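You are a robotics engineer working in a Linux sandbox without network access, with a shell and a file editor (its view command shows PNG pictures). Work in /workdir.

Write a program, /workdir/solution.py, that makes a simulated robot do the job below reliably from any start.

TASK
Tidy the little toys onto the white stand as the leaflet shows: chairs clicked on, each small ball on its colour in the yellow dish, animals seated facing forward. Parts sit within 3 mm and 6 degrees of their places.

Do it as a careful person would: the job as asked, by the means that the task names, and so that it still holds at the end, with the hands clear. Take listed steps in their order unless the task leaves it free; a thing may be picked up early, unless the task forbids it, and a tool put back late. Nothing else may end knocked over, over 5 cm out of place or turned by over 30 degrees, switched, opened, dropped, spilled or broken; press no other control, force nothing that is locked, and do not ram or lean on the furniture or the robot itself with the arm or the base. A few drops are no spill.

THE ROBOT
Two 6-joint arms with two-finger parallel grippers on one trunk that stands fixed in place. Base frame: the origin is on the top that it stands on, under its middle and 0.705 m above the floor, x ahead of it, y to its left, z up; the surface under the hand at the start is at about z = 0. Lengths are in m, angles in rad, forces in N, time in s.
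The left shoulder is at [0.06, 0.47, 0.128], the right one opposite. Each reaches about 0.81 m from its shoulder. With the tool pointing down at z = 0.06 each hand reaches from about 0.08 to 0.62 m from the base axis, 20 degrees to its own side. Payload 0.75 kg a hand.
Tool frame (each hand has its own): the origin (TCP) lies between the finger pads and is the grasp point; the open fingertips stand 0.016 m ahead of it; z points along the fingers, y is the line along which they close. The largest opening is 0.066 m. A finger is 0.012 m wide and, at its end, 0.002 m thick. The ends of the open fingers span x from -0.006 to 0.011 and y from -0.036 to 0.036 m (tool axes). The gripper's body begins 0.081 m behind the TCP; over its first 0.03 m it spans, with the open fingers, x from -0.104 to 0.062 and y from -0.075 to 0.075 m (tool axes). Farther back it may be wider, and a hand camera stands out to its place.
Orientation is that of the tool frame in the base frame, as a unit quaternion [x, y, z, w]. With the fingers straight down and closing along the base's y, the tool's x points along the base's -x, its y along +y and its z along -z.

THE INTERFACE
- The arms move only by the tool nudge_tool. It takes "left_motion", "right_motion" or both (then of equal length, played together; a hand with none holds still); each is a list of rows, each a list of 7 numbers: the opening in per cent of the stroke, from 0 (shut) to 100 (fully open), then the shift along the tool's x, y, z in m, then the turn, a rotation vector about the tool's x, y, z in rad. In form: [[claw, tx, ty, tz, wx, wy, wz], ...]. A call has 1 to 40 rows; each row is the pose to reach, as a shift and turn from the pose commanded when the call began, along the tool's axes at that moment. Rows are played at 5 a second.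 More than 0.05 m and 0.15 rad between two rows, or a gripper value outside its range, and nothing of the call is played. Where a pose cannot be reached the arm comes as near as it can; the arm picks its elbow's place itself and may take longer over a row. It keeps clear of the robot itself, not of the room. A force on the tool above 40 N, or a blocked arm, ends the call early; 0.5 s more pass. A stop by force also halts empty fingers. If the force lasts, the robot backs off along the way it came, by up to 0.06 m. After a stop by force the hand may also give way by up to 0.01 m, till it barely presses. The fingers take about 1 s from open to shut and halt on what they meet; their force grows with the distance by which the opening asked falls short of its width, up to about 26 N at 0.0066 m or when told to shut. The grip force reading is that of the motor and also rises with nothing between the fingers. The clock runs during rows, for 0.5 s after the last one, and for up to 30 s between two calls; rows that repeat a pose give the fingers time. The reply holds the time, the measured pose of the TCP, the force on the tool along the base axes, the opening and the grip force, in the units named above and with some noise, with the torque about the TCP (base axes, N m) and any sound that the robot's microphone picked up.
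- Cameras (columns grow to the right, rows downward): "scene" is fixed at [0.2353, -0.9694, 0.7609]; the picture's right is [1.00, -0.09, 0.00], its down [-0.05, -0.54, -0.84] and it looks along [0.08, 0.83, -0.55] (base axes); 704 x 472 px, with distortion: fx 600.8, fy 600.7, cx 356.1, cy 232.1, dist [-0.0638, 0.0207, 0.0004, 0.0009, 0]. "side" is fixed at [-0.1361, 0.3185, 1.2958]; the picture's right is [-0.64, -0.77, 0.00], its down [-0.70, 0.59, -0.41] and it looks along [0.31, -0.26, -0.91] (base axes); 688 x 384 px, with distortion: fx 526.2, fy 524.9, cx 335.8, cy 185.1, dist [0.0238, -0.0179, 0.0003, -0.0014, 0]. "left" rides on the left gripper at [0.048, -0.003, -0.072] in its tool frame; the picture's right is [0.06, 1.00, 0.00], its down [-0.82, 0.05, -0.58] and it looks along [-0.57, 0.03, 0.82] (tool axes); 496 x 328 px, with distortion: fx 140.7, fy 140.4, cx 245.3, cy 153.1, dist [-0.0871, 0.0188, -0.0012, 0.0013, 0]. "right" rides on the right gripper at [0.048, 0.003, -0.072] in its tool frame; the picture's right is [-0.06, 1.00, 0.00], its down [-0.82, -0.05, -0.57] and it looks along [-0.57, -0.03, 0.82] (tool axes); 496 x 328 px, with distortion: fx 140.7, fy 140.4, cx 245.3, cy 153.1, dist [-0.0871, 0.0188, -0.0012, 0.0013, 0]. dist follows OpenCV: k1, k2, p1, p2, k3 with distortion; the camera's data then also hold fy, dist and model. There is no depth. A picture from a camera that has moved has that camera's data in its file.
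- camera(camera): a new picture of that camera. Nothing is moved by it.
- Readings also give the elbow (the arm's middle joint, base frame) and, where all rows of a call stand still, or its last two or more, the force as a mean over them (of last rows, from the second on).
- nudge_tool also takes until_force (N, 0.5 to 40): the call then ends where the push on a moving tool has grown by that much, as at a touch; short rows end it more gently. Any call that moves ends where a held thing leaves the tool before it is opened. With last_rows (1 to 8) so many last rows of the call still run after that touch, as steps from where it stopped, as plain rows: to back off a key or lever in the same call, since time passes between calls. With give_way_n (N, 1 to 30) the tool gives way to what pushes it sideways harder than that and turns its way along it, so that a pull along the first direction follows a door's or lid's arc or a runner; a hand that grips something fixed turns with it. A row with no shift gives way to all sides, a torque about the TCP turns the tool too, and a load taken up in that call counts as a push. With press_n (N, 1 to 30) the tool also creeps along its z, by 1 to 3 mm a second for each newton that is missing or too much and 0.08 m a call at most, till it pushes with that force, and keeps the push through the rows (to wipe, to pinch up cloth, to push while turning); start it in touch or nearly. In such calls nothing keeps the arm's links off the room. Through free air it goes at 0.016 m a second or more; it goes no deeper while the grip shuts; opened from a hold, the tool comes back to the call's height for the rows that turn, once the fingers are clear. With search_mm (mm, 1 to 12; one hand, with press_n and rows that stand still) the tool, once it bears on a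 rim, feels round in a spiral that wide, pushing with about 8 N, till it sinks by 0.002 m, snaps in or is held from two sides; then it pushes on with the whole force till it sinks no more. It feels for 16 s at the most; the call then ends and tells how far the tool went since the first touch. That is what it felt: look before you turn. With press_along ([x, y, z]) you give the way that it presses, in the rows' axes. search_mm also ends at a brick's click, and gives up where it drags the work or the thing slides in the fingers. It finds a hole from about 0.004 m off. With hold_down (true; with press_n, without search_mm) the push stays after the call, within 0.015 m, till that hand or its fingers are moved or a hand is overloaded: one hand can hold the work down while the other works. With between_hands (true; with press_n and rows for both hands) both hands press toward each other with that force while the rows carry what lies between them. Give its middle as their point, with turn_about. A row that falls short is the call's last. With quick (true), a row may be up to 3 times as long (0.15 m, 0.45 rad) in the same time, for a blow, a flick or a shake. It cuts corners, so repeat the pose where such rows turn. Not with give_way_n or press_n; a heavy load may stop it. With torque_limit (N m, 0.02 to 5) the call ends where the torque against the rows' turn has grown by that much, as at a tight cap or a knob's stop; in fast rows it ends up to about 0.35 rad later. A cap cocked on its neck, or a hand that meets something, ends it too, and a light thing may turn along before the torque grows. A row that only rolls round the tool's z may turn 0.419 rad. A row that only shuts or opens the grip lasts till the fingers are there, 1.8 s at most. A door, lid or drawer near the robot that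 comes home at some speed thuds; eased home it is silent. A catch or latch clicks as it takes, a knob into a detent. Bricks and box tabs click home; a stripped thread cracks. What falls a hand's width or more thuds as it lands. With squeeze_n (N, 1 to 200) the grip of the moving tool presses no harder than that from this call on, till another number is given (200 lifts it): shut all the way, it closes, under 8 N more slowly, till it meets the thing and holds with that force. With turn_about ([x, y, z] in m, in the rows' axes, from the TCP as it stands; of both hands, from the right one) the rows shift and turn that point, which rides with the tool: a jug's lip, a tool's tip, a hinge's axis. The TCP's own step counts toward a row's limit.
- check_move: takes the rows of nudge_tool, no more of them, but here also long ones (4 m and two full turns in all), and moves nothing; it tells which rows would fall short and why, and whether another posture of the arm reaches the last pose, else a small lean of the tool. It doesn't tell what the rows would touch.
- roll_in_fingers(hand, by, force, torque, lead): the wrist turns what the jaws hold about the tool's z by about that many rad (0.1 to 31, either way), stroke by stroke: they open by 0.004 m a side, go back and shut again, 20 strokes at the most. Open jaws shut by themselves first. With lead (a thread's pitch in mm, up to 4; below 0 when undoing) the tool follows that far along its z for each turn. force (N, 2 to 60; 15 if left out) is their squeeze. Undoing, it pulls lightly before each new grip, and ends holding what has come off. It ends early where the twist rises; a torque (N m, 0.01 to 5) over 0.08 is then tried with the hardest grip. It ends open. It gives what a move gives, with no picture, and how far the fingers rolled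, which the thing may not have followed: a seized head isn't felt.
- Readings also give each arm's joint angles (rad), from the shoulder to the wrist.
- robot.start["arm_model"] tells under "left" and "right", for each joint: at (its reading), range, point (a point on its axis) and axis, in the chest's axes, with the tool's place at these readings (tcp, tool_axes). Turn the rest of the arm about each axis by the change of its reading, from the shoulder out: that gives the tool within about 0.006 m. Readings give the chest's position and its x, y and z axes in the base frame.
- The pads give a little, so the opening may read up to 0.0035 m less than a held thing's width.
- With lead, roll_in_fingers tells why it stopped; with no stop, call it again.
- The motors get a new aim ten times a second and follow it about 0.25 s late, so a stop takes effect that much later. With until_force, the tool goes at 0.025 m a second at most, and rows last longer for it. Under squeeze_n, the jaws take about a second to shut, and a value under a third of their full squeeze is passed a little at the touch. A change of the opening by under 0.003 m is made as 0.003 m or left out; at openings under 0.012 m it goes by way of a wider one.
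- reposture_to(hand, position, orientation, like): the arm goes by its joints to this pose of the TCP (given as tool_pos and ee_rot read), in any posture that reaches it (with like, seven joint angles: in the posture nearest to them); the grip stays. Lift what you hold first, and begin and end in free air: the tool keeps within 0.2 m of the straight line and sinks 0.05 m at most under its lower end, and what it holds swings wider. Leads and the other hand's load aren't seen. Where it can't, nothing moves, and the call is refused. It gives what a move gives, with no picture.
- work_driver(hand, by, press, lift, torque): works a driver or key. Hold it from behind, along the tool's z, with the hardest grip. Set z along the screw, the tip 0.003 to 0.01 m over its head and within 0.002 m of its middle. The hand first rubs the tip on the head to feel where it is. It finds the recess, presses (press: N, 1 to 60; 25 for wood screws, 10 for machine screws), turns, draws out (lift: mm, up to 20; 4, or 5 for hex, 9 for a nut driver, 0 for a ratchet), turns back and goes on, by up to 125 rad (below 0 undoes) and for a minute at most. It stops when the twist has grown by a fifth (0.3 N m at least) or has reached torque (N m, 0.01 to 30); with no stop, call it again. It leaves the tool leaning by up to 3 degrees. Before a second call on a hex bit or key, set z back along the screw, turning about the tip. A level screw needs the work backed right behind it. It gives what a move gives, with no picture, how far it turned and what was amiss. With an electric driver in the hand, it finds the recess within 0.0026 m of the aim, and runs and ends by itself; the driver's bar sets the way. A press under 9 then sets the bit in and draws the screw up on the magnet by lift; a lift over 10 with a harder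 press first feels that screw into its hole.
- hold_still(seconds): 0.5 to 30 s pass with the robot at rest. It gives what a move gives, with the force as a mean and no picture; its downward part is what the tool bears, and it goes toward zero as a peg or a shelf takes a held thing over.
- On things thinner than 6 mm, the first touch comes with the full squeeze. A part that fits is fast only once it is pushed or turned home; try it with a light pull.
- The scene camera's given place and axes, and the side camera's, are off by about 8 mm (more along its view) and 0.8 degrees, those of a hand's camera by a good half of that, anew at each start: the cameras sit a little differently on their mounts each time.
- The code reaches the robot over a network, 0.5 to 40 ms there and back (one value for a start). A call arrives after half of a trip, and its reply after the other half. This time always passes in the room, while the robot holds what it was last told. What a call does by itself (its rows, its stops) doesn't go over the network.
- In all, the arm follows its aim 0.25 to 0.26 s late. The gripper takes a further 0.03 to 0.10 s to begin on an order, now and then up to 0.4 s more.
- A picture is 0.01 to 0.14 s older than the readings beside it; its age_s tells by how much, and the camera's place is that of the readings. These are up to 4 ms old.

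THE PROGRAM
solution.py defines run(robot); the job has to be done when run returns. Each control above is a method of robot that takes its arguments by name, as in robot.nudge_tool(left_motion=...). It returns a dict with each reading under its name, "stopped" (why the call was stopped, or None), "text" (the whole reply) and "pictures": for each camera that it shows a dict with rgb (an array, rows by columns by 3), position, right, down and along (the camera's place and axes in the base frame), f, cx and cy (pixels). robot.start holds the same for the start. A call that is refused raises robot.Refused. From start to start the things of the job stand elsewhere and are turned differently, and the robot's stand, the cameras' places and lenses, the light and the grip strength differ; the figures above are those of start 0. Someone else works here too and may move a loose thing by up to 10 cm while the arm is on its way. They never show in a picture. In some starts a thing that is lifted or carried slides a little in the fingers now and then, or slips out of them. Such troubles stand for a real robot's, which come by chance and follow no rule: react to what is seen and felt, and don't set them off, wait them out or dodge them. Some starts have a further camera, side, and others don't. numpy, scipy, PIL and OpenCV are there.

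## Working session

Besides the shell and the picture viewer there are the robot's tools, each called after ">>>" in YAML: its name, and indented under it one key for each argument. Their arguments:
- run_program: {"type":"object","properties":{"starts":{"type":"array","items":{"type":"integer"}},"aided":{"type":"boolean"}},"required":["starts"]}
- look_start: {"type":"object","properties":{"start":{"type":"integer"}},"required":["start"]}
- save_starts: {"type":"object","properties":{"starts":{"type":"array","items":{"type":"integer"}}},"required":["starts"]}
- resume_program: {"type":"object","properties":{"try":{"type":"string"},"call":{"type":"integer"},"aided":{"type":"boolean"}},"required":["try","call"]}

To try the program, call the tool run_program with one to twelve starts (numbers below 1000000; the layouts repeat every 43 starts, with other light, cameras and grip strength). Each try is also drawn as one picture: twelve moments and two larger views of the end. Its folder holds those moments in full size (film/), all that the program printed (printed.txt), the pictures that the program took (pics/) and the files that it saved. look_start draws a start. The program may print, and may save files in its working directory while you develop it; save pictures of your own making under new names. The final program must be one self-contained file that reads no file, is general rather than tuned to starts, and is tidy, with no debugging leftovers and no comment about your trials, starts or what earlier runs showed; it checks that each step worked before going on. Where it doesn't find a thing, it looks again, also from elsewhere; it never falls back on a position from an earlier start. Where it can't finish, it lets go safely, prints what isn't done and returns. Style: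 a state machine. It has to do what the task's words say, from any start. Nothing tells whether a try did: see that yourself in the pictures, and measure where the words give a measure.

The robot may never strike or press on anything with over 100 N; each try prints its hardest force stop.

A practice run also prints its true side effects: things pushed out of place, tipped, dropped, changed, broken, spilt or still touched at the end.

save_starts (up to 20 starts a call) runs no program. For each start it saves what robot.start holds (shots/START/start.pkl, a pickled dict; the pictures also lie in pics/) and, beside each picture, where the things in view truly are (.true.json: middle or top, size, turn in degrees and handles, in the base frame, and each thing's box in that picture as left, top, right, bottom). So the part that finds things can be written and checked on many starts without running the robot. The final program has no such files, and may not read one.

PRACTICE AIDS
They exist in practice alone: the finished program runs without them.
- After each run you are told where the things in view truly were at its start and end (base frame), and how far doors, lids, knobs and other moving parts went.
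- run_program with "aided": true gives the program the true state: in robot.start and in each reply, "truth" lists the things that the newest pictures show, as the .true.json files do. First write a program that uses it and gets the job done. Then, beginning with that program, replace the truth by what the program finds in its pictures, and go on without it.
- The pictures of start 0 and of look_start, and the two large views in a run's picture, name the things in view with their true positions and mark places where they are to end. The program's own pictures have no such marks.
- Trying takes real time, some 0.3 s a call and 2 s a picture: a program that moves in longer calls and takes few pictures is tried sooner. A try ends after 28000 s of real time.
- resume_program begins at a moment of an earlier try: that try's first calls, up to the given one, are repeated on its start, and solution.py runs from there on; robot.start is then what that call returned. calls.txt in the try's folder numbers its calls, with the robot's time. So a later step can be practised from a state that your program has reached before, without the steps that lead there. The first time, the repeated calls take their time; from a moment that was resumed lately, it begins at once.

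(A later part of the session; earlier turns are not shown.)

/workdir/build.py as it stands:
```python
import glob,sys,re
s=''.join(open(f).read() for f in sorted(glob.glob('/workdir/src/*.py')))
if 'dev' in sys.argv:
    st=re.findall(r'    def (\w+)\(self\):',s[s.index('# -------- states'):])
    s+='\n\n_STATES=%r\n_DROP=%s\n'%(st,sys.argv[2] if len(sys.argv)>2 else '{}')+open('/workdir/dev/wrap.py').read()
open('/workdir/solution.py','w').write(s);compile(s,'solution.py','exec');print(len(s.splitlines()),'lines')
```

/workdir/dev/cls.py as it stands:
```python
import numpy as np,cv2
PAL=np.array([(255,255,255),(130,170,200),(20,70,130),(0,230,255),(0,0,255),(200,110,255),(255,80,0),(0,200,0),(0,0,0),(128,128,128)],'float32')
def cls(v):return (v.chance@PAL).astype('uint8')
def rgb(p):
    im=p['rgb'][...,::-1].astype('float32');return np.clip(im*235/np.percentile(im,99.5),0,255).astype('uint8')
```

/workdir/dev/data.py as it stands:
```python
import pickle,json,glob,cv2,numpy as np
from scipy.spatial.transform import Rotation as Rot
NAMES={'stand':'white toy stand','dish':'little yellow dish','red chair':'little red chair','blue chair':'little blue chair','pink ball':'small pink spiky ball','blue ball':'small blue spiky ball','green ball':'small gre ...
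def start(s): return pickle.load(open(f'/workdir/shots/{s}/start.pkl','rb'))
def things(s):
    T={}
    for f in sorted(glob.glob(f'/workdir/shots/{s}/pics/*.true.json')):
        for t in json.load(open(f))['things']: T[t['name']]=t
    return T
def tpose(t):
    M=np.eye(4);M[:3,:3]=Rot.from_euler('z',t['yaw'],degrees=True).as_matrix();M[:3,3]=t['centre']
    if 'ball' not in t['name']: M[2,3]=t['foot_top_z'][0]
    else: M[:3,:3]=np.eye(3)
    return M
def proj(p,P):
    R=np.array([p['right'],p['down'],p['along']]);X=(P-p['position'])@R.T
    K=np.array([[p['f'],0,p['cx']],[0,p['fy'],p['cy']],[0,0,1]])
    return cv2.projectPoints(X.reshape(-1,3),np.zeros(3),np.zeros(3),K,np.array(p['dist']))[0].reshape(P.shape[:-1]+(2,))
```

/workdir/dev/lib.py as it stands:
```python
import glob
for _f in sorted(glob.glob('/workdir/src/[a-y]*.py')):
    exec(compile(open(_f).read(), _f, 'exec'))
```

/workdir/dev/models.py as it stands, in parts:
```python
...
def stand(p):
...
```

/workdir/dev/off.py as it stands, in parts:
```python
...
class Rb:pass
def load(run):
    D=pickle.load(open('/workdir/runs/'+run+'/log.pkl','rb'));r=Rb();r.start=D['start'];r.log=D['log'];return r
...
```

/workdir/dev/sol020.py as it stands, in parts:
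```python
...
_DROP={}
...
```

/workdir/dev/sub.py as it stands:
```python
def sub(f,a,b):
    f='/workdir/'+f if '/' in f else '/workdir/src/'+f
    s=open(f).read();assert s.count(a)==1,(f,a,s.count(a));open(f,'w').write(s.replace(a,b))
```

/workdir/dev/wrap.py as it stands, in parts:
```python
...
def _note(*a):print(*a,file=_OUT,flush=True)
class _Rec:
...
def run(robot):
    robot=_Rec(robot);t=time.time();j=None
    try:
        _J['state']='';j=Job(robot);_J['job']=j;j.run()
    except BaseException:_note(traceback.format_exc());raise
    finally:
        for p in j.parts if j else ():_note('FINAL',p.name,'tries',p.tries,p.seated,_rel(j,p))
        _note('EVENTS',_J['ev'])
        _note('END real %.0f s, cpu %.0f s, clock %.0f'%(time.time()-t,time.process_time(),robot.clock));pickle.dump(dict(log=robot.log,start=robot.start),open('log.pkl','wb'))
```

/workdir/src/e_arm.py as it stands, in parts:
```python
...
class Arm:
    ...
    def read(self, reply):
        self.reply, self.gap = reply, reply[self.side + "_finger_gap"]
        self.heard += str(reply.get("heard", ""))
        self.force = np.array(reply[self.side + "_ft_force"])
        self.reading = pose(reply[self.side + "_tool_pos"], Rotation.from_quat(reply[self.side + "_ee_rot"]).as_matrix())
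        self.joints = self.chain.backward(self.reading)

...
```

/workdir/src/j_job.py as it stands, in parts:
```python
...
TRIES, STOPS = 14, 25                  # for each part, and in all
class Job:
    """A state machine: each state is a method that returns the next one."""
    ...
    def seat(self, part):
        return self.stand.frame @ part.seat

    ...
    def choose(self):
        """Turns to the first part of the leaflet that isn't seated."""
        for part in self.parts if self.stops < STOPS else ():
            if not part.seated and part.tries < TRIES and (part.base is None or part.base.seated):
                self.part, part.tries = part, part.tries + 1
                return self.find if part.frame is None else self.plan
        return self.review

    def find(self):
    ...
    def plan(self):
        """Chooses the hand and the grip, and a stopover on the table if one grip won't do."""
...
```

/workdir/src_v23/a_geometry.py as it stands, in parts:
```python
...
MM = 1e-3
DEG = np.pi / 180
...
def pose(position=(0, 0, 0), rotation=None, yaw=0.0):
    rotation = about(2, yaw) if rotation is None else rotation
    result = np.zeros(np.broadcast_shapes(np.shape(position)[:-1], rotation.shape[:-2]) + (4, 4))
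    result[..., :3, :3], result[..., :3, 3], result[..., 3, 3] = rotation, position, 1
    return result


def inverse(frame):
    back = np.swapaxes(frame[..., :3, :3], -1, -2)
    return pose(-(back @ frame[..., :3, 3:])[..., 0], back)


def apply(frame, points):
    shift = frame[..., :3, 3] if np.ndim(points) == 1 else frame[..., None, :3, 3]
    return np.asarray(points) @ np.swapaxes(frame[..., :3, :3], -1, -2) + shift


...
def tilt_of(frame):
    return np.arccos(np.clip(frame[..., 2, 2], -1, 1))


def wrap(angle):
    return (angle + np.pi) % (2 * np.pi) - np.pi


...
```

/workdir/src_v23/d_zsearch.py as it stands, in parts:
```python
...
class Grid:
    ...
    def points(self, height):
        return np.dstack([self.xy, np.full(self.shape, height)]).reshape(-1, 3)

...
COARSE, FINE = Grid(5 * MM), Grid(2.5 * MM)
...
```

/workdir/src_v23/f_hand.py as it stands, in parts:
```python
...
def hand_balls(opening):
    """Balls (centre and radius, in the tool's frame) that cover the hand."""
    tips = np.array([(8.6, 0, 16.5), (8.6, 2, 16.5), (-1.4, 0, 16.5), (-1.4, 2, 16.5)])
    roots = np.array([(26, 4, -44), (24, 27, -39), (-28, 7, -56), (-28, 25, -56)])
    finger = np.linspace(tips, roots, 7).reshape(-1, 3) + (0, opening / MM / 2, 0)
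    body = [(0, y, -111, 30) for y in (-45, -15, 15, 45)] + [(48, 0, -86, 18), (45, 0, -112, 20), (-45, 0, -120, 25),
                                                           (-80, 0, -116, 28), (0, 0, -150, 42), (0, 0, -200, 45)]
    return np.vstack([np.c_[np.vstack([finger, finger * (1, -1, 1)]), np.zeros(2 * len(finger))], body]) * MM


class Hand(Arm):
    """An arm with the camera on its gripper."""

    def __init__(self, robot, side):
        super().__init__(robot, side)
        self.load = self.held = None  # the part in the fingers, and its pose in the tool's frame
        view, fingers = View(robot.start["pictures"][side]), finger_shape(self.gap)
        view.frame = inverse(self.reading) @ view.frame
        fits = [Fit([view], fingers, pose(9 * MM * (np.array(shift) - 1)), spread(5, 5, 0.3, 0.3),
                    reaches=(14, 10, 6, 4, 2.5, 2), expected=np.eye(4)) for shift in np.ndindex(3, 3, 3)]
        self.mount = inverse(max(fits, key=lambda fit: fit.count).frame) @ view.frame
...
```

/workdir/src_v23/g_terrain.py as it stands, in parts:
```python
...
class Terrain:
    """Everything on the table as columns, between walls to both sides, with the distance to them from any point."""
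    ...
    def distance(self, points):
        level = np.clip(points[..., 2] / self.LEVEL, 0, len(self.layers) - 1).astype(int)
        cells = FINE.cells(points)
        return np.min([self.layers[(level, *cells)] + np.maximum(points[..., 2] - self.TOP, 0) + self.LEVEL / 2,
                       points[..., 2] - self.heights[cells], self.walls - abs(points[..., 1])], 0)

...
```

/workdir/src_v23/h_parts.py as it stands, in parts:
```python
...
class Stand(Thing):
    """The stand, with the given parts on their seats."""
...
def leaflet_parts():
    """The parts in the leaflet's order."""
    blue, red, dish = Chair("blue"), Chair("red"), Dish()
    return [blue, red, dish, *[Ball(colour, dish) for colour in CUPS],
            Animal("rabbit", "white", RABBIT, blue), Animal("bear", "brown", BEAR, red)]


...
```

```bash
cd /workdir && python - <<'E'
import sys;sys.path.insert(0,'dev')
from sub import sub
sub('src/j_job.py','''        """Turns to the first part of the leaflet that isn't seated."""
        for part in self.parts if self.stops < STOPS else ():
            if not part.seated and part.tries < TRIES and (part.base is None or part.base.seated):
                self.part, part.tries = part, part.tries + 1
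                return self.find if part.frame is None else self.plan
        return self.review
''','''        """Turns to a part that the survey has missed, or else to the first one of the leaflet that isn't seated."""
        missed = [part for part in self.parts if part.frame is None and not part.tries]
        due = [part for part in self.parts if not part.seated and part.tries < TRIES and (not part.base or part.base.seated)]
        if self.stops >= STOPS or not missed + due:
            return self.review
        self.part = (missed + due)[0]
        self.part.tries += 1
        return self.find if self.part.frame is None else self.plan
''')
E
python build.py dev; for f in runs/*/notes.txt; do grep -H -B3 "held thing left" $f | grep -E "GRASP|CARRY|LOWER|PRESS|left the" | cut -c1-120; done; grep -H "MOVED" runs/0{19,20,23}_*/notes.txt | cut -c1-150 | head -60; ls runs | wc -l
```

```text
1759 lines
runs/014_start0/notes.txt-GRASP dish left call 108 t 245
runs/014_start0/notes.txt:   call 110 HEARD None STOPPED stopped in row 7 (left hand): the held thing left the tool; the
runs/014_start0/notes.txt-GRASP dish left call 145 t 320
runs/014_start0/notes.txt:   call 147 HEARD None STOPPED stopped in row 5 (left hand): the held thing left the tool; the
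runs/019_start1/notes.txt-CARRY dish left call 107 t 284
runs/019_start1/notes.txt:   call 109 HEARD None STOPPED stopped in row 19 (left hand): the held thing left the tool; th
runs/020_start13/notes.txt-GRASP dish left call 109 t 302
runs/020_start13/notes.txt:   call 111 HEARD None STOPPED stopped in row 6 (left hand): the held thing left the tool; th
runs/023_start20/notes.txt-GRASP dish left call 119 t 293
runs/023_start20/notes.txt:   call 121 HEARD None STOPPED stopped in row 9 (left hand): the held thing left the tool; th
runs/023_start31/notes.txt-CARRY dish left call 106 t 288
runs/023_start31/notes.txt:   call 108 HEARD None STOPPED stopped in row 6 (left hand): the held thing left the tool; th
runs/019_start11/notes.txt:   MOVED 288 little white rabbit [0.433, 0.014, 0.097] [0.437, 0.009, 0.098] -96.0 8
runs/019_start11/notes.txt:   MOVED 289 little white rabbit [0.437, 0.009, 0.098] [0.433, 0.014, 0.097] -96.0 0
runs/019_start27/notes.txt:   MOVED 46 little blue chair [0.239, 0.24, 0.028] [0.257, 0.264, 0.028] -105.0 0
runs/019_start3/notes.txt:   MOVED 185 little yellow dish [0.267, 0.409, 0.017] [0.269, 0.347, 0.017] -65.0 0
runs/019_start3/notes.txt:   MOVED 186 little yellow dish [0.269, 0.347, 0.017] [0.27, 0.33, 0.017] -64.0 0
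runs/019_start4/notes.txt:   MOVED 72 white toy stand [0.287, 0.064, 0.022] [0.288, 0.06, 0.022] -101.0 0
runs/019_start4/notes.txt:   MOVED 101 little blue chair [0.345, 0.006, 0.05] [0.347, 0.004, 0.05] -101.0 0
runs/019_start5/notes.txt:   MOVED 147 little red chair [0.134, 0.0, 0.077] [0.135, -0.001, 0.073] 110.0 0
runs/019_start5/notes.txt:   MOVED 149 little red chair [0.135, -0.001, 0.073] [0.135, 0.0, 0.122] 110.0 1
runs/019_start5/notes.txt:   MOVED 150 little red chair [0.135, 0.0, 0.122] [0.218, 0.418, 0.246] -170.0 2
runs/019_start5/notes.txt:   MOVED 160 little red chair [0.218, 0.418, 0.245] [0.438, 0.132, 0.234] -171.0 10
runs/019_start5/notes.txt:   MOVED 162 little red chair [0.438, 0.132, 0.234] [0.29, 0.094, 0.233] -170.0 1
runs/019_start5/notes.txt:   MOVED 164 little red chair [0.29, 0.094, 0.233] [0.14, 0.097, 0.24] -170.0 1
runs/019_start5/notes.txt:   MOVED 166 little red chair [0.14, 0.097, 0.24] [0.177, 0.328, 0.236] -170.0 11
runs/019_start5/notes.txt:   MOVED 168 little red chair [0.177, 0.328, 0.236] [0.29, 0.324, 0.232] -170.0 3
runs/019_start5/notes.txt:   MOVED 170 little red chair [0.29, 0.324, 0.232] [0.437, 0.328, 0.235] -170.0 2
runs/019_start5/notes.txt:   MOVED 172 little red chair [0.437, 0.328, 0.235] [0.22, 0.419, 0.247] -170.0 1
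runs/019_start5/notes.txt:   MOVED 180 little red chair [0.22, 0.42, 0.246] [0.572, 0.327, 0.227] -53.0 35
runs/019_start5/notes.txt:   MOVED 182 little red chair [0.572, 0.327, 0.227] [0.567, 0.264, 0.223] 154.0 23
runs/019_start5/notes.txt:   MOVED 183 little red chair [0.567, 0.264, 0.223] [0.563, 0.214, 0.24] 5.0 36
runs/019_start5/notes.txt:   MOVED 185 little red chair [0.563, 0.214, 0.24] [0.57, 0.218, 0.232] 163.0 33
runs/019_start5/notes.txt:   MOVED 186 little red chair [0.57, 0.218, 0.232] [0.588, 0.235, 0.214] -52.0 35
runs/019_start5/notes.txt:   MOVED 188 little red chair [0.588, 0.235, 0.214] [0.461, 0.247, 0.159] -78.0 33
runs/019_start5/notes.txt:   MOVED 190 little red chair [0.461, 0.247, 0.159] [0.355, 0.385, 0.176] -18.0 37
runs/019_start5/notes.txt:   MOVED 192 little red chair [0.355, 0.385, 0.176] [0.397, 0.393, 0.192] -179.0 26
runs/019_start5/notes.txt:   MOVED 193 little red chair [0.397, 0.393, 0.192] [0.442, 0.432, 0.17] 35.0 34
runs/019_start5/notes.txt:   MOVED 195 little red chair [0.442, 0.432, 0.17] [0.441, 0.134, 0.235] -170.0 10
runs/019_start5/notes.txt:   MOVED 197 little red chair [0.441, 0.134, 0.235] [0.291, 0.096, 0.241] -170.0 1
runs/019_start5/notes.txt:   MOVED 199 little red chair [0.291, 0.096, 0.241] [0.141, 0.097, 0.24] -170.0 2
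runs/019_start5/notes.txt:   MOVED 201 little red chair [0.141, 0.097, 0.24] [0.176, 0.327, 0.237] -170.0 11
runs/019_start5/notes.txt:   MOVED 203 little red chair [0.176, 0.327, 0.237] [0.289, 0.326, 0.231] -170.0 3
runs/019_start5/notes.txt:   MOVED 205 little red chair [0.289, 0.326, 0.231] [0.439, 0.329, 0.233] -170.0 2
runs/019_start5/notes.txt:   MOVED 207 little red chair [0.439, 0.329, 0.233] [0.222, 0.421, 0.248] -170.0 1
runs/019_start5/notes.txt:   MOVED 215 little red chair [0.221, 0.421, 0.247] [0.564, 0.328, 0.23] -54.0 35
runs/019_start5/notes.txt:   MOVED 217 little red chair [0.564, 0.328, 0.23] [0.559, 0.265, 0.221] 153.0 22
runs/019_start5/notes.txt:   MOVED 218 little red chair [0.559, 0.265, 0.221] [0.557, 0.218, 0.239] 5.0 37
runs/019_start5/notes.txt:   MOVED 220 little red chair [0.557, 0.218, 0.239] [0.566, 0.223, 0.231] 163.0 33
runs/019_start5/notes.txt:   MOVED 221 little red chair [0.566, 0.223, 0.231] [0.626, 0.25, 0.023] -15.0 0
runs/019_start5/notes.txt:    if o and j and (norm(np.subtract(o['centre'],x['centre']))>.0025) and not any(h.load is not None and _N[h.load.name]==x[
runs/019_start7/notes.txt:   MOVED 97 white toy stand [0.33, 0.045, 0.022] [0.333, 0.044, 0.022] -91.0 0
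runs/019_start7/notes.txt:   MOVED 97 little blue chair [0.396, 0.003, 0.05] [0.398, 0.001, 0.05] -91.0 0
runs/020_start13/notes.txt:   MOVED 44 little blue chair [0.237, 0.245, 0.028] [0.257, 0.267, 0.028] -114.0 0
runs/020_start17/notes.txt:   MOVED 272 little white rabbit [0.363, 0.039, 0.097] [0.366, 0.037, 0.098] -85.0 4
runs/020_start17/notes.txt:   MOVED 273 little white rabbit [0.366, 0.037, 0.098] [0.363, 0.04, 0.097] -85.0 0
runs/020_start37/notes.txt:   MOVED 282 little white rabbit [0.415, 0.021, 0.097] [0.417, 0.018, 0.098] -97.0 4
runs/020_start37/notes.txt:   MOVED 283 little white rabbit [0.417, 0.018, 0.098] [0.415, 0.021, 0.097] -98.0 0
runs/023_start18/notes.txt:   MOVED 278 little white rabbit [0.429, 0.009, 0.097] [0.432, 0.007, 0.098] -84.0 5
runs/023_start18/notes.txt:   MOVED 279 little white rabbit [0.432, 0.007, 0.098] [0.429, 0.009, 0.097] -84.0 0
runs/023_start20/notes.txt:   MOVED 110 white toy stand [0.357, 0.045, 0.022] [0.36, 0.044, 0.022] -67.0 0
runs/023_start20/notes.txt:   MOVED 110 little blue chair [0.435, 0.035, 0.05] [0.437, 0.031, 0.05] -66.0 0
runs/023_start21/notes.txt:   MOVED 97 white toy stand [0.359, 0.029, 0.022] [0.357, 0.031, 0.022] 92.0 0
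runs/023_start21/notes.txt:   MOVED 97 little blue chair [0.291, 0.067, 0.05] [0.29, 0.072, 0.05] 91.0 0
runs/023_start24/notes.txt:   MOVED 49 little blue chair [0.236, 0.245, 0.028] [0.253, 0.27, 0.028] -108.0 0
runs/023_start29/notes.txt:   MOVED 93 white toy stand [0.366, 0.079, 0.022] [0.364, 0.076, 0.022] 90.0 0
runs/023_start29/notes.txt:   MOVED 93 little blue chair [0.3, 0.122, 0.05] [0.298, 0.119, 0.05] 89.0 0
62
```

```bash
cd /workdir && python - <<'E'
import pickle
for run,a,b in(('023_start20',119,123),('023_start31',104,110),('020_start13',109,113),('019_start1',105,111)):
    L=pickle.load(open('runs/%s/log.pkl'%run,'rb'))['log'];print(run)
    for i in range(a,b+1):
        n,k,r=L[i-1]
        d=[t for t in r.get('truth',[]) if 'dish' in t['name']]
        print(i,n,len(k.get('left_motion',[])),r['clock'],r['left_tool_pos'],r['left_finger_gap'],r['left_grip_force'],r.get('heard'),d and (d[0]['centre'],d[0]['yaw'],d[0]['tilt']))
E
awk '/PLAN bear/{f=1} /REVIEW/{f=0} f' runs/023_start18/notes.txt | cut -c1-190 | sed 's/  */ /g;s/\[ /[/g'
```

```text
023_start20
PLAN bear right call 250 t 545
 grip lean 36 head 140 stopover None
APPROACH bear right call 250 t 545
 fit bear sc 0.70 sup 0.86 n 147 [0.8 0.5 2.1 -0.2 0.1 -1. ] 
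 fit bear sc 0.69 sup 0.83 n 149 [-0.2 0.4 0.4 0.2 0.2 0.4] 
 fit bear sc 0.63 sup 0.78 n 181 [0.1 -0.2 -0.1 -0.1 -0.1 0.1] 
 settle True 0 [-1. -0.1 -0.7 0.3 0.1 -0.3]
GRASP bear right call 256 t 560
 gap 31.9
CARRY bear right call 258 t 567
 fit bear sc 0.68 sup 0.83 n 179 [0.8 0.2 0.3 0. -0. 0.1] 
LOWER bear right call 261 t 577
 fit bear sc 0.64 sup 0.78 n 176 [-0. -0.4 0.1 -0.2 -0.1 -0.2] EST [-1. -0.5 54.1 -0.1 -0.8 -0.3] TRUE [-0.9 -1.6 53.6] yaw 0 tilt 1
 settle False 4 [0.4 -0.7 -0.5 -0.3 0.1 0.2]
 fit bear sc 0.67 sup 0.83 n 179 [-0.1 -0.2 0.2 0.1 -0.2 -0.3] EST [1.2 0.2 7.7 0.1 -0.1 -0.1] TRUE [0.2 -0.7 6.6] yaw 0 tilt 1
 settle False 4 [-1. -0.7 -2.1 -0.4 0.3 -0.1]
 fit bear sc 0.66 sup 0.82 n 176 [-0.1 -0. -0. -0.1 0.1 0.2] EST [1. -1.6 1.9 -0.5 -0.5 0.2] TRUE [0.1 -1.7 0.6] yaw 0 tilt 1
 settle True 3 [-0.1 0.1 -0.4 -0.5 0.3 0.1]
RELEASE bear right call 276 t 597
 MOVED 278 little white rabbit [0.429, 0.009, 0.097] [0.432, 0.007, 0.098] -84.0 5
 MOVED 279 little white rabbit [0.432, 0.007, 0.098] [0.429, 0.009, 0.097] -84.0 0
 fit bear sc 0.67 sup 0.82 n 153 EST [-0.7 0.1 -0.1 -0.5 -0.2 -0.4] TRUE [0.2 -0.7 -0.4] yaw 1 tilt 0
 fit bear sc 0.68 sup 0.82 n 147 EST [0. -0. 0. -0.3 0. -0.4] TRUE [0.2 -0.7 -0.4] yaw 1 tilt 0Traceback (most recent call last):
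  File "<stdin>", line 7, in <module>
KeyError: 'clock'
```

```bash
cd /workdir && python - <<'E'
import pickle
for run,a,b in(('023_start20',119,123),('023_start31',104,110),('020_start13',109,113),('019_start1',105,111)):
    L=pickle.load(open('runs/%s/log.pkl'%run,'rb'))['log'];print(run)
    for i in range(a,b+1):
        n,k,r=L[i-1]
        d=[t for t in r.get('truth',[]) if 'dish' in t['name']]
        print(i,n,len(k.get('left_motion',[])),r.get('clock'),r.get('left_tool_pos'),r.get('left_finger_gap'),r.get('left_grip_force'),r.get('heard'),d and (d[0]['centre'],d[0]['yaw'],d[0]['tilt']))
E
for r in 019_start11 020_start17 020_start37; do grep -A1 "PLAN bear" runs/$r/notes.txt | grep lean; grep -B3 "MOVED.*rabbit" runs/$r/notes.txt | grep -E "^[A-Z]"; done; cat dev/show.py; cat dev/off.py | head -30
```

```text
023_start20
119 camera 0 None None None None None ([0.292, 0.371, 0.017], -68.0, 0)
120 nudge_tool 7 295.4 [0.2965, 0.3753, 0.0286] 0.0258 22.6 None ([0.292, 0.371, 0.017], -68.0, 0)
121 nudge_tool 14 298.0 [0.2975, 0.3764, 0.0644] 0.0 18.3 None ([0.293, 0.372, 0.017], -67.0, 0)
122 nudge_tool 7 299.9 [0.2976, 0.3781, 0.0658] 0.037 0.0 None ([0.293, 0.372, 0.017], -67.0, 0)
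123 reposture_to 0 300.7 [0.2975, 0.3779, 0.0658] 0.037 0.0 None ([0.293, 0.372, 0.017], -67.0, 0)
023_start31
104 nudge_tool 4 282.3 [0.2905, 0.3661, 0.0282] 0.0371 0.0 None ([0.289, 0.366, 0.017], -69.0, 0)
105 nudge_tool 7 284.4 [0.2906, 0.366, 0.0284] 0.0258 32.0 None ([0.289, 0.366, 0.017], -68.0, 0)
106 nudge_tool 14 287.8 [0.2907, 0.3668, 0.0702] 0.0258 32.0 None ([0.29, 0.367, 0.059], -69.0, 0)
107 camera 0 None None None None None ([0.29, 0.367, 0.059], -69.0, 0)
108 nudge_tool 32 290.9 [0.3028, 0.3458, 0.0928] 0.0 24.3 None ([0.291, 0.363, 0.017], -69.0, 0)
109 nudge_tool 7 292.9 [0.3031, 0.3462, 0.0929] 0.0371 0.0 None ([0.291, 0.363, 0.017], -69.0, 0)
110 reposture_to 0 293.6 [0.303, 0.3462, 0.0928] 0.0371 0.0 None ([0.291, 0.363, 0.017], -69.0, 0)
020_start13
109 camera 0 None None None None None ([0.291, 0.371, 0.017], -70.0, 0)
110 nudge_tool 7 304.4 [0.2948, 0.3754, 0.0281] 0.0264 27.1 None ([0.293, 0.37, 0.017], -70.0, 0)
111 nudge_tool 14 306.4 [0.2961, 0.3764, 0.0498] 0.0 21.3 None ([0.294, 0.37, 0.017], -68.0, 0)
112 reposture_to 0 307.1 [0.296, 0.3765, 0.0496] 0.0 20.9 None ([0.294, 0.37, 0.017], -68.0, 0)
113 nudge_tool 7 309.6 [0.2953, 0.3767, 0.0493] 0.037 0.0 None ([0.294, 0.37, 0.017], -68.0, 0)
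019_start1
105 nudge_tool 4 279.1 [0.2791, 0.3808, 0.0281] 0.0369 0.1 None ([0.28, 0.375, 0.017], -65.0, 0)
106 nudge_tool 7 281.0 [0.2795, 0.381, 0.0283] 0.0258 29.0 None ([0.279, 0.376, 0.017], -65.0, 0)
107 nudge_tool 14 284.3 [0.2799, 0.381, 0.0695] 0.0258 29.0 None ([0.28, 0.377, 0.059], -65.0, 1)
108 camera 0 None None None None None ([0.28, 0.377, 0.059], -65.0, 1)
109 nudge_tool 34 290.0 [0.3563, 0.2935, 0.11] 0.0 22.7 None ([0.337, 0.304, 0.023], -133.0, 6)
110 reposture_to 0 290.7 [0.3563, 0.2936, 0.1098] 0.0 23.2 None ([0.337, 0.304, 0.023], -133.0, 6)
111 nudge_tool 7 293.3 [0.3559, 0.2939, 0.1092] 0.037 0.0 None ([0.337, 0.304, 0.023], -133.0, 6)
   grip lean 42 head 140 stopover None
PRESS bear right call 285 t 598
RELEASE bear right call 286 t 600
   grip lean 36 head 140 stopover None
PRESS bear right call 269 t 584
RELEASE bear right call 270 t 586
   grip lean 42 head 140 stopover None
PRESS bear right call 279 t 587
RELEASE bear right call 280 t 588
import sys;sys.path.insert(0,'/workdir/dev')
from off import *
def show(run,a,b):
    r=load(run)
    for i in range(a-1,b):
        n,k,rep=r.log[i]
        if n=='camera':print(i+1,'camera',k['camera']);continue
        s='left' if 'left_motion' in k or k.get('hand')=='left' else 'right'
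        extra=[l[:230] for l in rep['text'].split('\n') if not l.split(':')[0].replace('left_','').replace('right_','') in('clock','tool_pos','ee_rot','ft_force','moment','finger_gap','grip_force','joint angles','elbow','chest position','chest axes','mean force') and 'joints allow' not in l]
        rows=k.get(s+'_motion',[[0]])
        print(i+1,n[:5],s,len(rows),'claw %.0f'%rows[-1][0],rep['clock'],rep[s+'_tool_pos'],'gap',rep[s+'_finger_gap'],rep[s+'_grip_force'],'F',rep[s+'_ft_force'],*extra)
def pics(run,calls,path='v/p.png',cols=3):
    r=load(run);ims=[]
    for c in calls:
        while r.log[c-1][0]!='camera':c+=1
        n,k,rep=r.log[c-1];im=rgb(rep['pictures'][k['camera']]).copy();cv2.putText(im,str(c),(5,20),0,.6,(0,255,255),2);ims.append(im)
    sheet(ims,'/workdir/'+path,cols)
if __name__=='__main__':
    if sys.argv[2]=='p':pics(sys.argv[1],[int(x) for x in sys.argv[3:]])
    else:show(sys.argv[1],int(sys.argv[2]),int(sys.argv[3]))
import sys,time,pickle;sys.path.insert(0,'/workdir/dev')
from lib import *
import data
from cls import *
np.set_printoptions(precision=1,suppress=True,linewidth=190)
U=np.array([MM,MM,MM,DEG,DEG,DEG])
class Rb:pass
def load(run):
    D=pickle.load(open('/workdir/runs/'+run+'/log.pkl','rb'));r=Rb();r.start=D['start'];r.log=D['log'];return r
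def draw(view,items,sc=3,crop=True):
    im=cv2.resize(rgb(view.pic),None,fx=sc,fy=sc,interpolation=cv2.INTER_CUBIC);allp=[]
    for k,(sh,fr) in enumerate(items):
        o=Outline(view,sh,fr,items[:k]+items[k+1:])
        if len(o.points)<3:continue
        px,_=o.place(fr);m,_,t=o.measure(fr,2)
        if k==0:allp=px
        for a,b,w in zip(px,m,t):
            cv2.circle(im,tuple(np.rint(((a+.5)*sc-.5)*4).astype(int)),3,(0,255,0) if w>0 and norm(a-b)<.7 else (255,0,255),-1,cv2.LINE_AA,2)
    if crop and len(allp):
        c=(allp.min(0)+allp.max(0))/2*sc;h=int(np.ptp(allp,axis=0).max()*sc/2*1.25)+6
        im=cv2.getRectSubPix(im,(2*h,2*h),(float(c[0]),float(c[1])))
    return im
def sheet(ims,path,cols,size=None):
    ims=[cv2.resize(i,size,interpolation=cv2.INTER_AREA if i.shape[0]>size[1] else cv2.INTER_CUBIC) if size else i for i in ims]
    while len(ims)%cols:ims.append(ims[0]*0)
    cv2.imwrite(path,np.vstack([np.hstack(ims[i:i+cols]) for i in range(0,len(ims),cols)]))
def views_of(r,H,n=999):
    """yields (call number, view) for each hand picture"""
    c=0
    for i,(name,k,rep) in enumerate(r.log):
```

```bash
cd /workdir && sed -n 30,60p dev/off.py; cat > t.py <<'E'
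import sys;sys.path.insert(0,'/workdir/dev')
from off import *
parts=leaflet_parts();bear,rab=parts[-1],parts[-2];st=pose((0.3,0,0))
things=[(Stand().shape,st)]+[(p.shape,st@p.seat) for p in parts[:-1]]
T=Terrain(np.zeros(FINE.shape)+.005,things,0.6)
heading, lean = [v.ravel() for v in np.meshgrid(np.arange(0, 360, 10), np.arange(-48, 49, 6))]
for i,g in enumerate(bear.grips):
    l,h=round(180-tilt_of(g)/DEG),round(np.arctan2(-g[0,1],g[1,1])/DEG)
    if l in(36,42) and h==140:
        F=st@bear.seat@g;B=hand_balls(bear.opening);d=T.distance(apply(F,B[:,:3]))-B[:,3];k=d.argmin()
        print(l,h,lean[i],'clear %.1f'%(d[k]*1e3),B[k]*1e3,'rabbit tips in tool',apply(inverse(F)@st@rab.seat,np.array([[-10.8,4.4,95],[10.8,4.4,95],[-18,3,55]])*MM)*1e3)
E
python t.py; python dev/show.py 023_start18 p 279 275; python dev/show.py 023_start18 275 280
```

```text
    for i,(name,k,rep) in enumerate(r.log):
        if name=='camera':
            c+=1
            if c>n:return
            v=H[k['camera']].view_of(rep);v.pic=rep['pictures'][k['camera']];v.truth={t['name']:t for t in rep.get('truth',[])};v.call=i+1
            yield v
        elif 'clock' in rep:
            for h in H.values():h.read(rep)
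def n_survey(run):
    import re
    t=open('/workdir/runs/'+run+'/notes.txt').read();return int(re.search(r'\n(?:PLAN|FIND) .*? call (\d+)',t).group(1))
def survey(run,n=None,hook=None):
    r=load(run);H={s:Hand(r,s) for s in('left','right')};cal=Calibration(list(H.values()));stand=Stand();V=[];T={t['name']:t for t in r.start.get('truth',[])}
    last=n_survey(run) if n is None else n;r.views=views_of(r,H)
    ncam=sum(e[0]=='camera' for e in r.log[:last])
    for _ in range(ncam):
        v=next(r.views);T.update(v.truth);V.append(v);f=None
        if hook:hook(v)
        if cal.stand is not None and not v.shows(cal.stand[:3,3]):continue
        if cal.stand is not None and cal.sightings[v.hand]:f=Fit([v],stand.shape,cal.stand,spread(20,15,6,10),(),(12,8,5,3,2))
        if f is None or f.support<.7:f=likeliest(upright_fits(stand,[v],[],spread(20,15,6,10),(12,8,5,3,2)))
        if f and f.support>.7 and f.count>120:cal.add(v,f);cal.solve()
    for v in V:v.hand.placed(v)
    stand.frame=cal.stand
    return r,H,cal,stand,V,T
42 140 -42 clear 8.7 [ 24. -55. -39.   0.] rabbit tips in tool [[ 16.8 -48.  -60.5]
 [ 29.1 -61.9 -71.6]
 [ 40.1 -42.3 -27.7]]
36 140 -36 clear 11.7 [ 24. -55. -39.   0.] rabbit tips in tool [[ 23.8 -48.  -58.7]
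 [ 37.2 -61.9 -68.5]
 [ 43.6 -42.3 -23.7]]
36 140 36 clear 19.2 [ -1.4 -28.   16.5   0. ] rabbit tips in tool [[ 72.9 -48.    6.3]
 [ 86.2 -61.9  16. ]
 [ 45.6 -42.3  35.9]]
42 140 42 clear 19.4 [ -1.4 -28.   16.5   0. ] rabbit tips in tool [[ 72.6 -48.   13.5]
 [ 84.9 -61.9  24.6]
 [ 42.4 -42.3  40.2]]
275 nudge right 4 claw 0 595.6 [0.4297, 0.0818, 0.1049] gap 0.0319 25.1 F [-4.5, -6.8, -1.8]
276 nudge right 4 claw 0 597.0 [0.4294, 0.0815, 0.1022] gap 0.0319 25.6 F [3.5, 5.2, 0.4]
277 nudge right 2 claw 0 597.9 [0.4293, 0.0815, 0.1021] gap 0.0319 24.9 F [3.1, 3.2, 0.0]
278 nudge right 7 claw 85 600.6 [0.4291, 0.0812, 0.1021] gap 0.0559 0.2 F [-0.7, -1.0, -1.1]
279 nudge right 12 claw 85 603.8 [0.4284, 0.0831, 0.1638] gap 0.0559 0.1 F [2.1, 3.4, 0.6]
280 camera right
```

```bash
cd /workdir && python - <<'E'
import sys;sys.path.insert(0,'dev')
from sub import sub
s=open('src/f_hand.py').read();a=s.index('    tips = np.array');b=s.index('\n\nclass Hand')
s=s[:a]+'''    tips = [(8.6, 0, 16.5, 0), (8.6, 2, 16.5, 0), (3.6, 2, 16.5, 0), (-1.4, 2, 16.5, 0), (-1.4, 0, 16.5, 0)]
    roots = [(26, 4, -44, 0), (24, 27, -39, 0), (-2, 26, -47, 0), (-28, 25, -56, 0), (-28, 7, -56, 0)]
    knuckle = [(x, 15, z, 13) for x, z in ((16, -50), (0, -56), (-16, -62), (13, -68), (0, -74), (-14, -76))]
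    finger = np.vstack([*np.linspace(tips, roots, 7), knuckle]) + (0, opening / MM / 2, 0, 0)
    body = [(0, y, -111, 30) for y in (-45, -15, 15, 45)] + [(0, 0, -150, 42), (0, 0, -200, 45)]
    camera_and_motor = [(48, 0, -86, 18), (45, 0, -112, 20), (-45, 0, -120, 25), (-80, 0, -116, 28)]
    return np.vstack([finger, finger * (1, -1, 1, 1), body, camera_and_motor]) * MM
'''+s[b:]
open('src/f_hand.py','w').write(s)
E
cat dev/lib.py | head -20; python build.py dev; python t.py
```

```text
import glob
for _f in sorted(glob.glob('/workdir/src/[a-y]*.py')):
    exec(compile(open(_f).read(), _f, 'exec'))
1760 lines
42 140 -42 clear -4.8 [ 16. -43. -50.  13.] rabbit tips in tool [[ 16.8 -48.  -60.5]
 [ 29.1 -61.9 -71.6]
 [ 40.1 -42.3 -27.7]]
36 140 -36 clear -1.8 [ 16. -43. -50.  13.] rabbit tips in tool [[ 23.8 -48.  -58.7]
 [ 37.2 -61.9 -68.5]
 [ 43.6 -42.3 -23.7]]
36 140 36 clear 19.2 [ -1.4 -28.   16.5   0. ] rabbit tips in tool [[ 72.9 -48.    6.3]
 [ 86.2 -61.9  16. ]
 [ 45.6 -42.3  35.9]]
42 140 42 clear 19.4 [ -1.4 -28.   16.5   0. ] rabbit tips in tool [[ 72.6 -48.   13.5]
 [ 84.9 -61.9  24.6]
 [ 42.4 -42.3  40.2]]
```

```bash
cd /workdir && ls dev; grep -l "plan" dev/*.py; cat dev/data.py | head -40
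```

```text
__pycache__
animal.pkl
ba.py
base.py
base2.py
bear.pkl
calib.py
cases.py
cls.py
data.py
e1.py
e10.py
e11.py
e12.py
e13.py
e14.py
e15.py
e2.py
e3.py
e4.py
e5.py
e6.py
e7.py
e8.py
e9.py
ground.pkl
kin.py
lib.py
models.py
off.py
plot.py
rabbit.pkl
rec.py
rep.py
replay.py
sec.sh
show.py
sol020.py
standobs.pkl
sub.py
wrap.py
dev/e7.py
dev/models.py
dev/sol020.py
dev/wrap.py
import pickle,json,glob,cv2,numpy as np
from scipy.spatial.transform import Rotation as Rot
NAMES={'stand':'white toy stand','dish':'little yellow dish','red chair':'little red chair','blue chair':'little blue chair','pink ball':'small pink spiky ball','blue ball':'small blue spiky ball','green ball':'small green spiky ball','bear':'little brown bear','rabbit':'little white rabbit'}
def start(s): return pickle.load(open(f'/workdir/shots/{s}/start.pkl','rb'))
def things(s):
    T={}
    for f in sorted(glob.glob(f'/workdir/shots/{s}/pics/*.true.json')):
        for t in json.load(open(f))['things']: T[t['name']]=t
    return T
def tpose(t):
    M=np.eye(4);M[:3,:3]=Rot.from_euler('z',t['yaw'],degrees=True).as_matrix();M[:3,3]=t['centre']
    if 'ball' not in t['name']: M[2,3]=t['foot_top_z'][0]
    else: M[:3,:3]=np.eye(3)
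    return M
def proj(p,P):
    R=np.array([p['right'],p['down'],p['along']]);X=(P-p['position'])@R.T
    K=np.array([[p['f'],0,p['cx']],[0,p['fy'],p['cy']],[0,0,1]])
    return cv2.projectPoints(X.reshape(-1,3),np.zeros(3),np.zeros(3),K,np.array(p['dist']))[0].reshape(P.shape[:-1]+(2,))
```

```bash
cd /workdir && cat dev/e7.py
```

```text
import sys; sys.path.insert(0, '/workdir/dev')
from rec import *
def run(robot):
    robot=Rec(robot)
    try:
        J=Job(robot);J.survey();note('found',[p.frame is not None for p in J.parts],len(robot.log))
        for k,part in enumerate(J.parts[:3]):
            J.part=part;J.plan();h=J.hand;old=part.frame;f=J.pick();note('\n',part.name,'hover',fs(f),offset(f.frame,old)/U,'gap',h.gap*1e3,'grip',h.reply[h.side+'_grip_force'],'call',len(robot.log))
            h0=J.held;f=J.check_load(h.look());note('held',fs(f),offset(J.held,h0)/U)
            target=lambda z:shifted(J.stand.frame@part.seat@inverse(J.held),UP*z)
            J.travel(target(part.engage+14*MM))
            for z in(10,3):
                ok=h.settle(target(part.engage+z*MM),1*MM);v=h.look();h0,s0=J.held,J.stand.frame
                f=J.check_load(v);g=J.check_stand(v);note(z,ok,'held',fs(f),offset(J.held,h0)/U,'stand',fs(g),offset(J.stand.frame,s0)/U,rel(J,part.name))
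            ok=h.settle(target(part.engage+2*MM));note('settled',ok,offset(h.tool,target(0))/U,h.force,'call',len(robot.log))
            def show(tag):note(tag,offset(h.tool,target(0))/U,'f',h.force,'gap %.1f'%(h.gap*1e3),extra(h.reply))
            bias=h.bias.copy()
            for z in (-3,-7,-11,-15):
                h.follow(h.paced(h.joints_for(np.array([h.tool,target(part.engage+z*MM)])),.004),0);show('down %d'%z)
            v=h.look();f=J.check_load(v);note('seen',fs(f),offset(f.frame,J.stand.frame@part.seat)/U,rel(J,part.name))
            for F in (6,12,20,30) if k<2 else (4,):
                try:
                    h.read(robot.nudge_tool(**{h.side+'_motion':[[0,0,0,0,0,0,0]]*10},press_n=F,press_along=[float(x) for x in -h.reading[2,:3]]));show('press %d'%F)
                except robot.Refused as e:note('refused',e)
                v=h.look();f=J.check_load(v);note('seen',fs(f),offset(f.frame,J.stand.frame@part.seat)/U,rel(J,part.name))
                if 'click' in h.reply['text']:break
            h.read(robot.reposture_to(hand=h.side,position=h.reply[h.side+'_tool_pos'],orientation=h.reply[h.side+'_ee_rot'])) if 0 else None
            h.command=h.reading
            h.read(robot.nudge_tool(**{h.side+'_motion':[[0,0,0,0,0,0,0]]*3}));show('still')
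            h.read(robot.nudge_tool(**{h.side+'_motion':[[min(100,(part.gap+.01)/.066*100),0,0,0,0,0,0]]*6}));show('open');h.opening=min(.066,part.gap+.01)
            h.read(robot.nudge_tool(**{h.side+'_motion':[[h.opening/.066*100,*[float(x) for x in h.reading[2,:3]*d],0,0,0] for d in np.arange(1,11)*.01]}));show('up')
            h.read(robot.reposture_to(hand=h.side,position=h.reply[h.side+'_tool_pos'],orientation=h.reply[h.side+'_ee_rot']));h.command=pose(robot.log[-1][1]['position'],Rotation.from_quat(robot.log[-1][1]['orientation']).as_matrix())
            J.held=None;h.look();note(rel(J,part.name),tr(J,'stand'))
    finally:robot.save()
```

```bash
cd /workdir && cat > dev/plans.py <<'E'
"""Plans on the true layouts, without the robot."""
import sys;sys.path.insert(0,'/workdir/dev')
from off import *
for s in map(int,sys.argv[1:]):
    r=Rb();r.start=data.start(s);T=data.things(s);J=Job(r);J.use=lambda h:setattr(J,'hand',h)
    J.ground=np.where(FINE.robot,.4,.005);J.smooth=~FINE.robot
    for n,t in T.items():
        if n not in data.NAMES.values() and 'tray' not in n:
            M=inverse(data.tpose(t));q=apply(M,FINE.points(0)).reshape(*FINE.shape,3);m=(abs(q[...,:2])<np.array(t['size'][:2])/2).all(-1);J.ground[m]=np.maximum(J.ground[m],t['foot_top_z'][1])
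    J.stand.frame=data.tpose(T[data.NAMES['stand']]);out=[]
    for p in J.parts:p.frame=data.tpose(T[data.NAMES[p.name]]) if data.NAMES[p.name] in T else None
    for p in J.parts:
        J.part=p;o=p.name[0]+p.name.split()[-1][0]
        for k in range(3):
            if p.frame is None:o+='?';break
            if J.plan()!=J.approach:o+=' NONE';break
            o+=' %s%.0f'%(J.hand.side[0],180-tilt_of(J.grip)/DEG)
            if J.stopover is None:break
            p.frame=J.stopover
        else:o+=' LOOP'
        p.frame,p.seated=J.seat(p),True;out.append(o)
    print(s,' | '.join(out),flush=True)
E
(OMP_NUM_THREADS=1 python dev/plans.py $(seq 0 21) > /tmp/p1.txt 2>&1 &  OMP_NUM_THREADS=1 python dev/plans.py $(seq 22 42) > /tmp/p2.txt 2>&1; wait); cat /tmp/p1.txt /tmp/p2.txt
```

```text
0 bc l6 | rc l0 | dd l0 | bb r0 | pb r0 | gb r0 | rr r12 | bb r30
1 bc l0 | rc l0 | dd l0 | bb l0 | pb l30 | gb l30 | rr r30 | bb r18
2 bc l0 | rc l0 | dd l0 | bb r0 | pb l0 | gb l30 | rr r12 | bb r36
3 bc l0 | rc l0 | dd l0 | bb r0 | pb l30 | gb l18 | rr l24 | bb l0
4 bc l0 | rc l0 | dd l0 | bb r0 | pb r0 | gb r0 | rr l6 | bb r30
5 bc l0 | rc l0 | dd l0 | bb l12 | pb l12 | gb r0 | rr r30 | bb r12
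6 bc l6 | rc l12 | dd l0 | bb l42 | pb r0 | gb r0 | rr l12 | bb r12
7 bc l6 | rc l0 | dd l0 | bb r0 | pb l18 | gb r0 | rr r42 | bb r30
8 bc l0 | rc l0 | dd l0 | bb r0 | pb l30 | gb l36 | rr l0 | bb r12
9 bc l0 | rc l0 | dd l0 | bb r0 | pb r0 | gb r0 | rr l12 | bb r24
10 bc l6 | rc l0 | dd l0 | bb r0 | pb r0 | gb r0 | rr r24 | bb l30
11 bc l12 | rc l0 | dd l0 | bb r0 | pb r0 | gb l30 | rr l18 | bb r42
12 bc l6 | rc l0 | dd l0 | bb r0 | pb l0 | gb l24 | rr r24 | bb r42
13 bc l0 | rc l0 | dd l0 | bb r0 | pb r0 | gb r0 | rr l6 | bb r30
14 bc l0 | rc l0 | dd l0 | bb r0 | pb r0 | gb r0 | rr l24 | bb r30
15 bc l0 | rc l0 | dd l0 | bb l18 | pb l6 | gb l12 | rr l30 | bb l36
16 bc l0 | rc l0 | dd l0 | bb r0 | pb r0 | gb l30 | rr l30 | bb r12
17 bc l0 | rc l0 | dd l0 | bb r0 | pb r0 | gb r0 | rr l24 | bb l42
18 bc l12 | rc l0 | dd l0 | bb l0 | pb r0 | gb r0 | rr r24 | bb r0 l0
19 bc l0 | rc l0 | dd l0 | bb l0 | pb r0 | gb r0 | rr l30 | bb r24
20 bc l6 | rc l0 | dd l0 | bb r0 | pb r0 | gb r0 | rr r24 | bb r36
21 bc l0 | rc l0 | dd l0 | bb r0 | pb r0 | gb r0 | rr r24 | bb r12
22 bc l12 | rc l0 | dd l0 | bb r0 | pb r0 | gb r0 | rr l18 | bb r30
23 bc l0 | rc l0 | dd l0 | bb r0 | pb l0 | gb l30 | rr r24 | bb r12 l0
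24 bc l0 | rc l0 | dd l0 | bb r0 | pb r0 | gb l30 | rr l12 | bb r36
25 bc l0 | rc l0 | dd l0 | bb r0 | pb l6 | gb r0 | rr r0 l0 | bb r24
26 bc l0 | rc l0 | dd l0 | bb r0 | pb r0 | gb r0 | rr l18 | bb r30
27 bc l0 | rc l0 | dd l0 | bb l0 | pb r0 | gb r0 | rr l18 | bb r36
28 bc l0 | rc l0 | dd l0 | bb r0 | pb r0 | gb r0 | rr l0 | bb r24
29 bc l0 | rc l0 | dd l0 | bb l6 | pb l0 | gb l30 | rr r30 | bb r24
30 bc l6 | rc l0 | dd l0 | bb r0 | pb r0 | gb r0 | rr l12 l12 | bb r30
31 bc l0 | rc l6 | dd l0 | bb l30 | pb l0 | gb r0 | rr r0 | bb r6
32 bc l0 | rc l0 | dd l0 | bb r0 | pb r0 | gb r0 | rr r24 | bb r6
33 bc l0 | rc l0 | dd l0 | bb l0 | pb l0 | gb r0 | rr l18 | bb l30
34 bc l0 | rc l0 | dd l0 | bb r0 | pb l0 | gb r0 | rr r24 | bb r6
35 bc l0 | rc l0 | dd l0 | bb r0 | pb r0 | gb r0 | rr r18 | bb l24
36 bc l0 | rc l6 | dd l0 | bb l18 | pb r0 | gb r0 | rr l6 | bb r0
37 bc l6 | rc l0 | dd l0 | bb r0 | pb r0 | gb l30 | rr r24 | bb r42
38 bc l0 | rc l0 | dd l0 | bb r0 | pb r0 | gb r0 | rr r30 | bb l18
39 bc l6 | rc l0 | dd l0 | bb r0 | pb l18 | gb r0 | rr l12 | bb r36
40 bc l6 | rc l0 | dd l0 | bb r0 | pb r18 | gb r0 | rr r18 | bb r36
41 bc l0 | rc l0 | dd l0 | bb r0 | pb l48 | gb r0 | rr r18 | bb r6
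42 bc l12 | rc l6 | dd l0 | bb l0 | pb l24 | gb r0 | rr r18 | bb r36
```

```bash
cd /workdir && python - <<'E'
import sys;sys.path.insert(0,'dev')
from sub import sub
sub('dev/wrap.py','''    robot=_Rec(robot);t=time.time();j=None
''','''    robot=_Rec(robot);t=time.time();j=None
    if _DROP.get('random'):
        g=np.random.default_rng(int(robot.start['pictures']['left']['rgb'].sum()))
        for n in g.choice(list(_N)[1:],_DROP.pop('random'),False,np.array([3,2,2,1,1,1,3,3])/16):_DROP[str(n)]=[round(g.uniform(.15,.9),2)]
        _note('DROPS',_DROP)
''')
E
python build.py dev "{'random':2}"
```

```text
1764 lines
```

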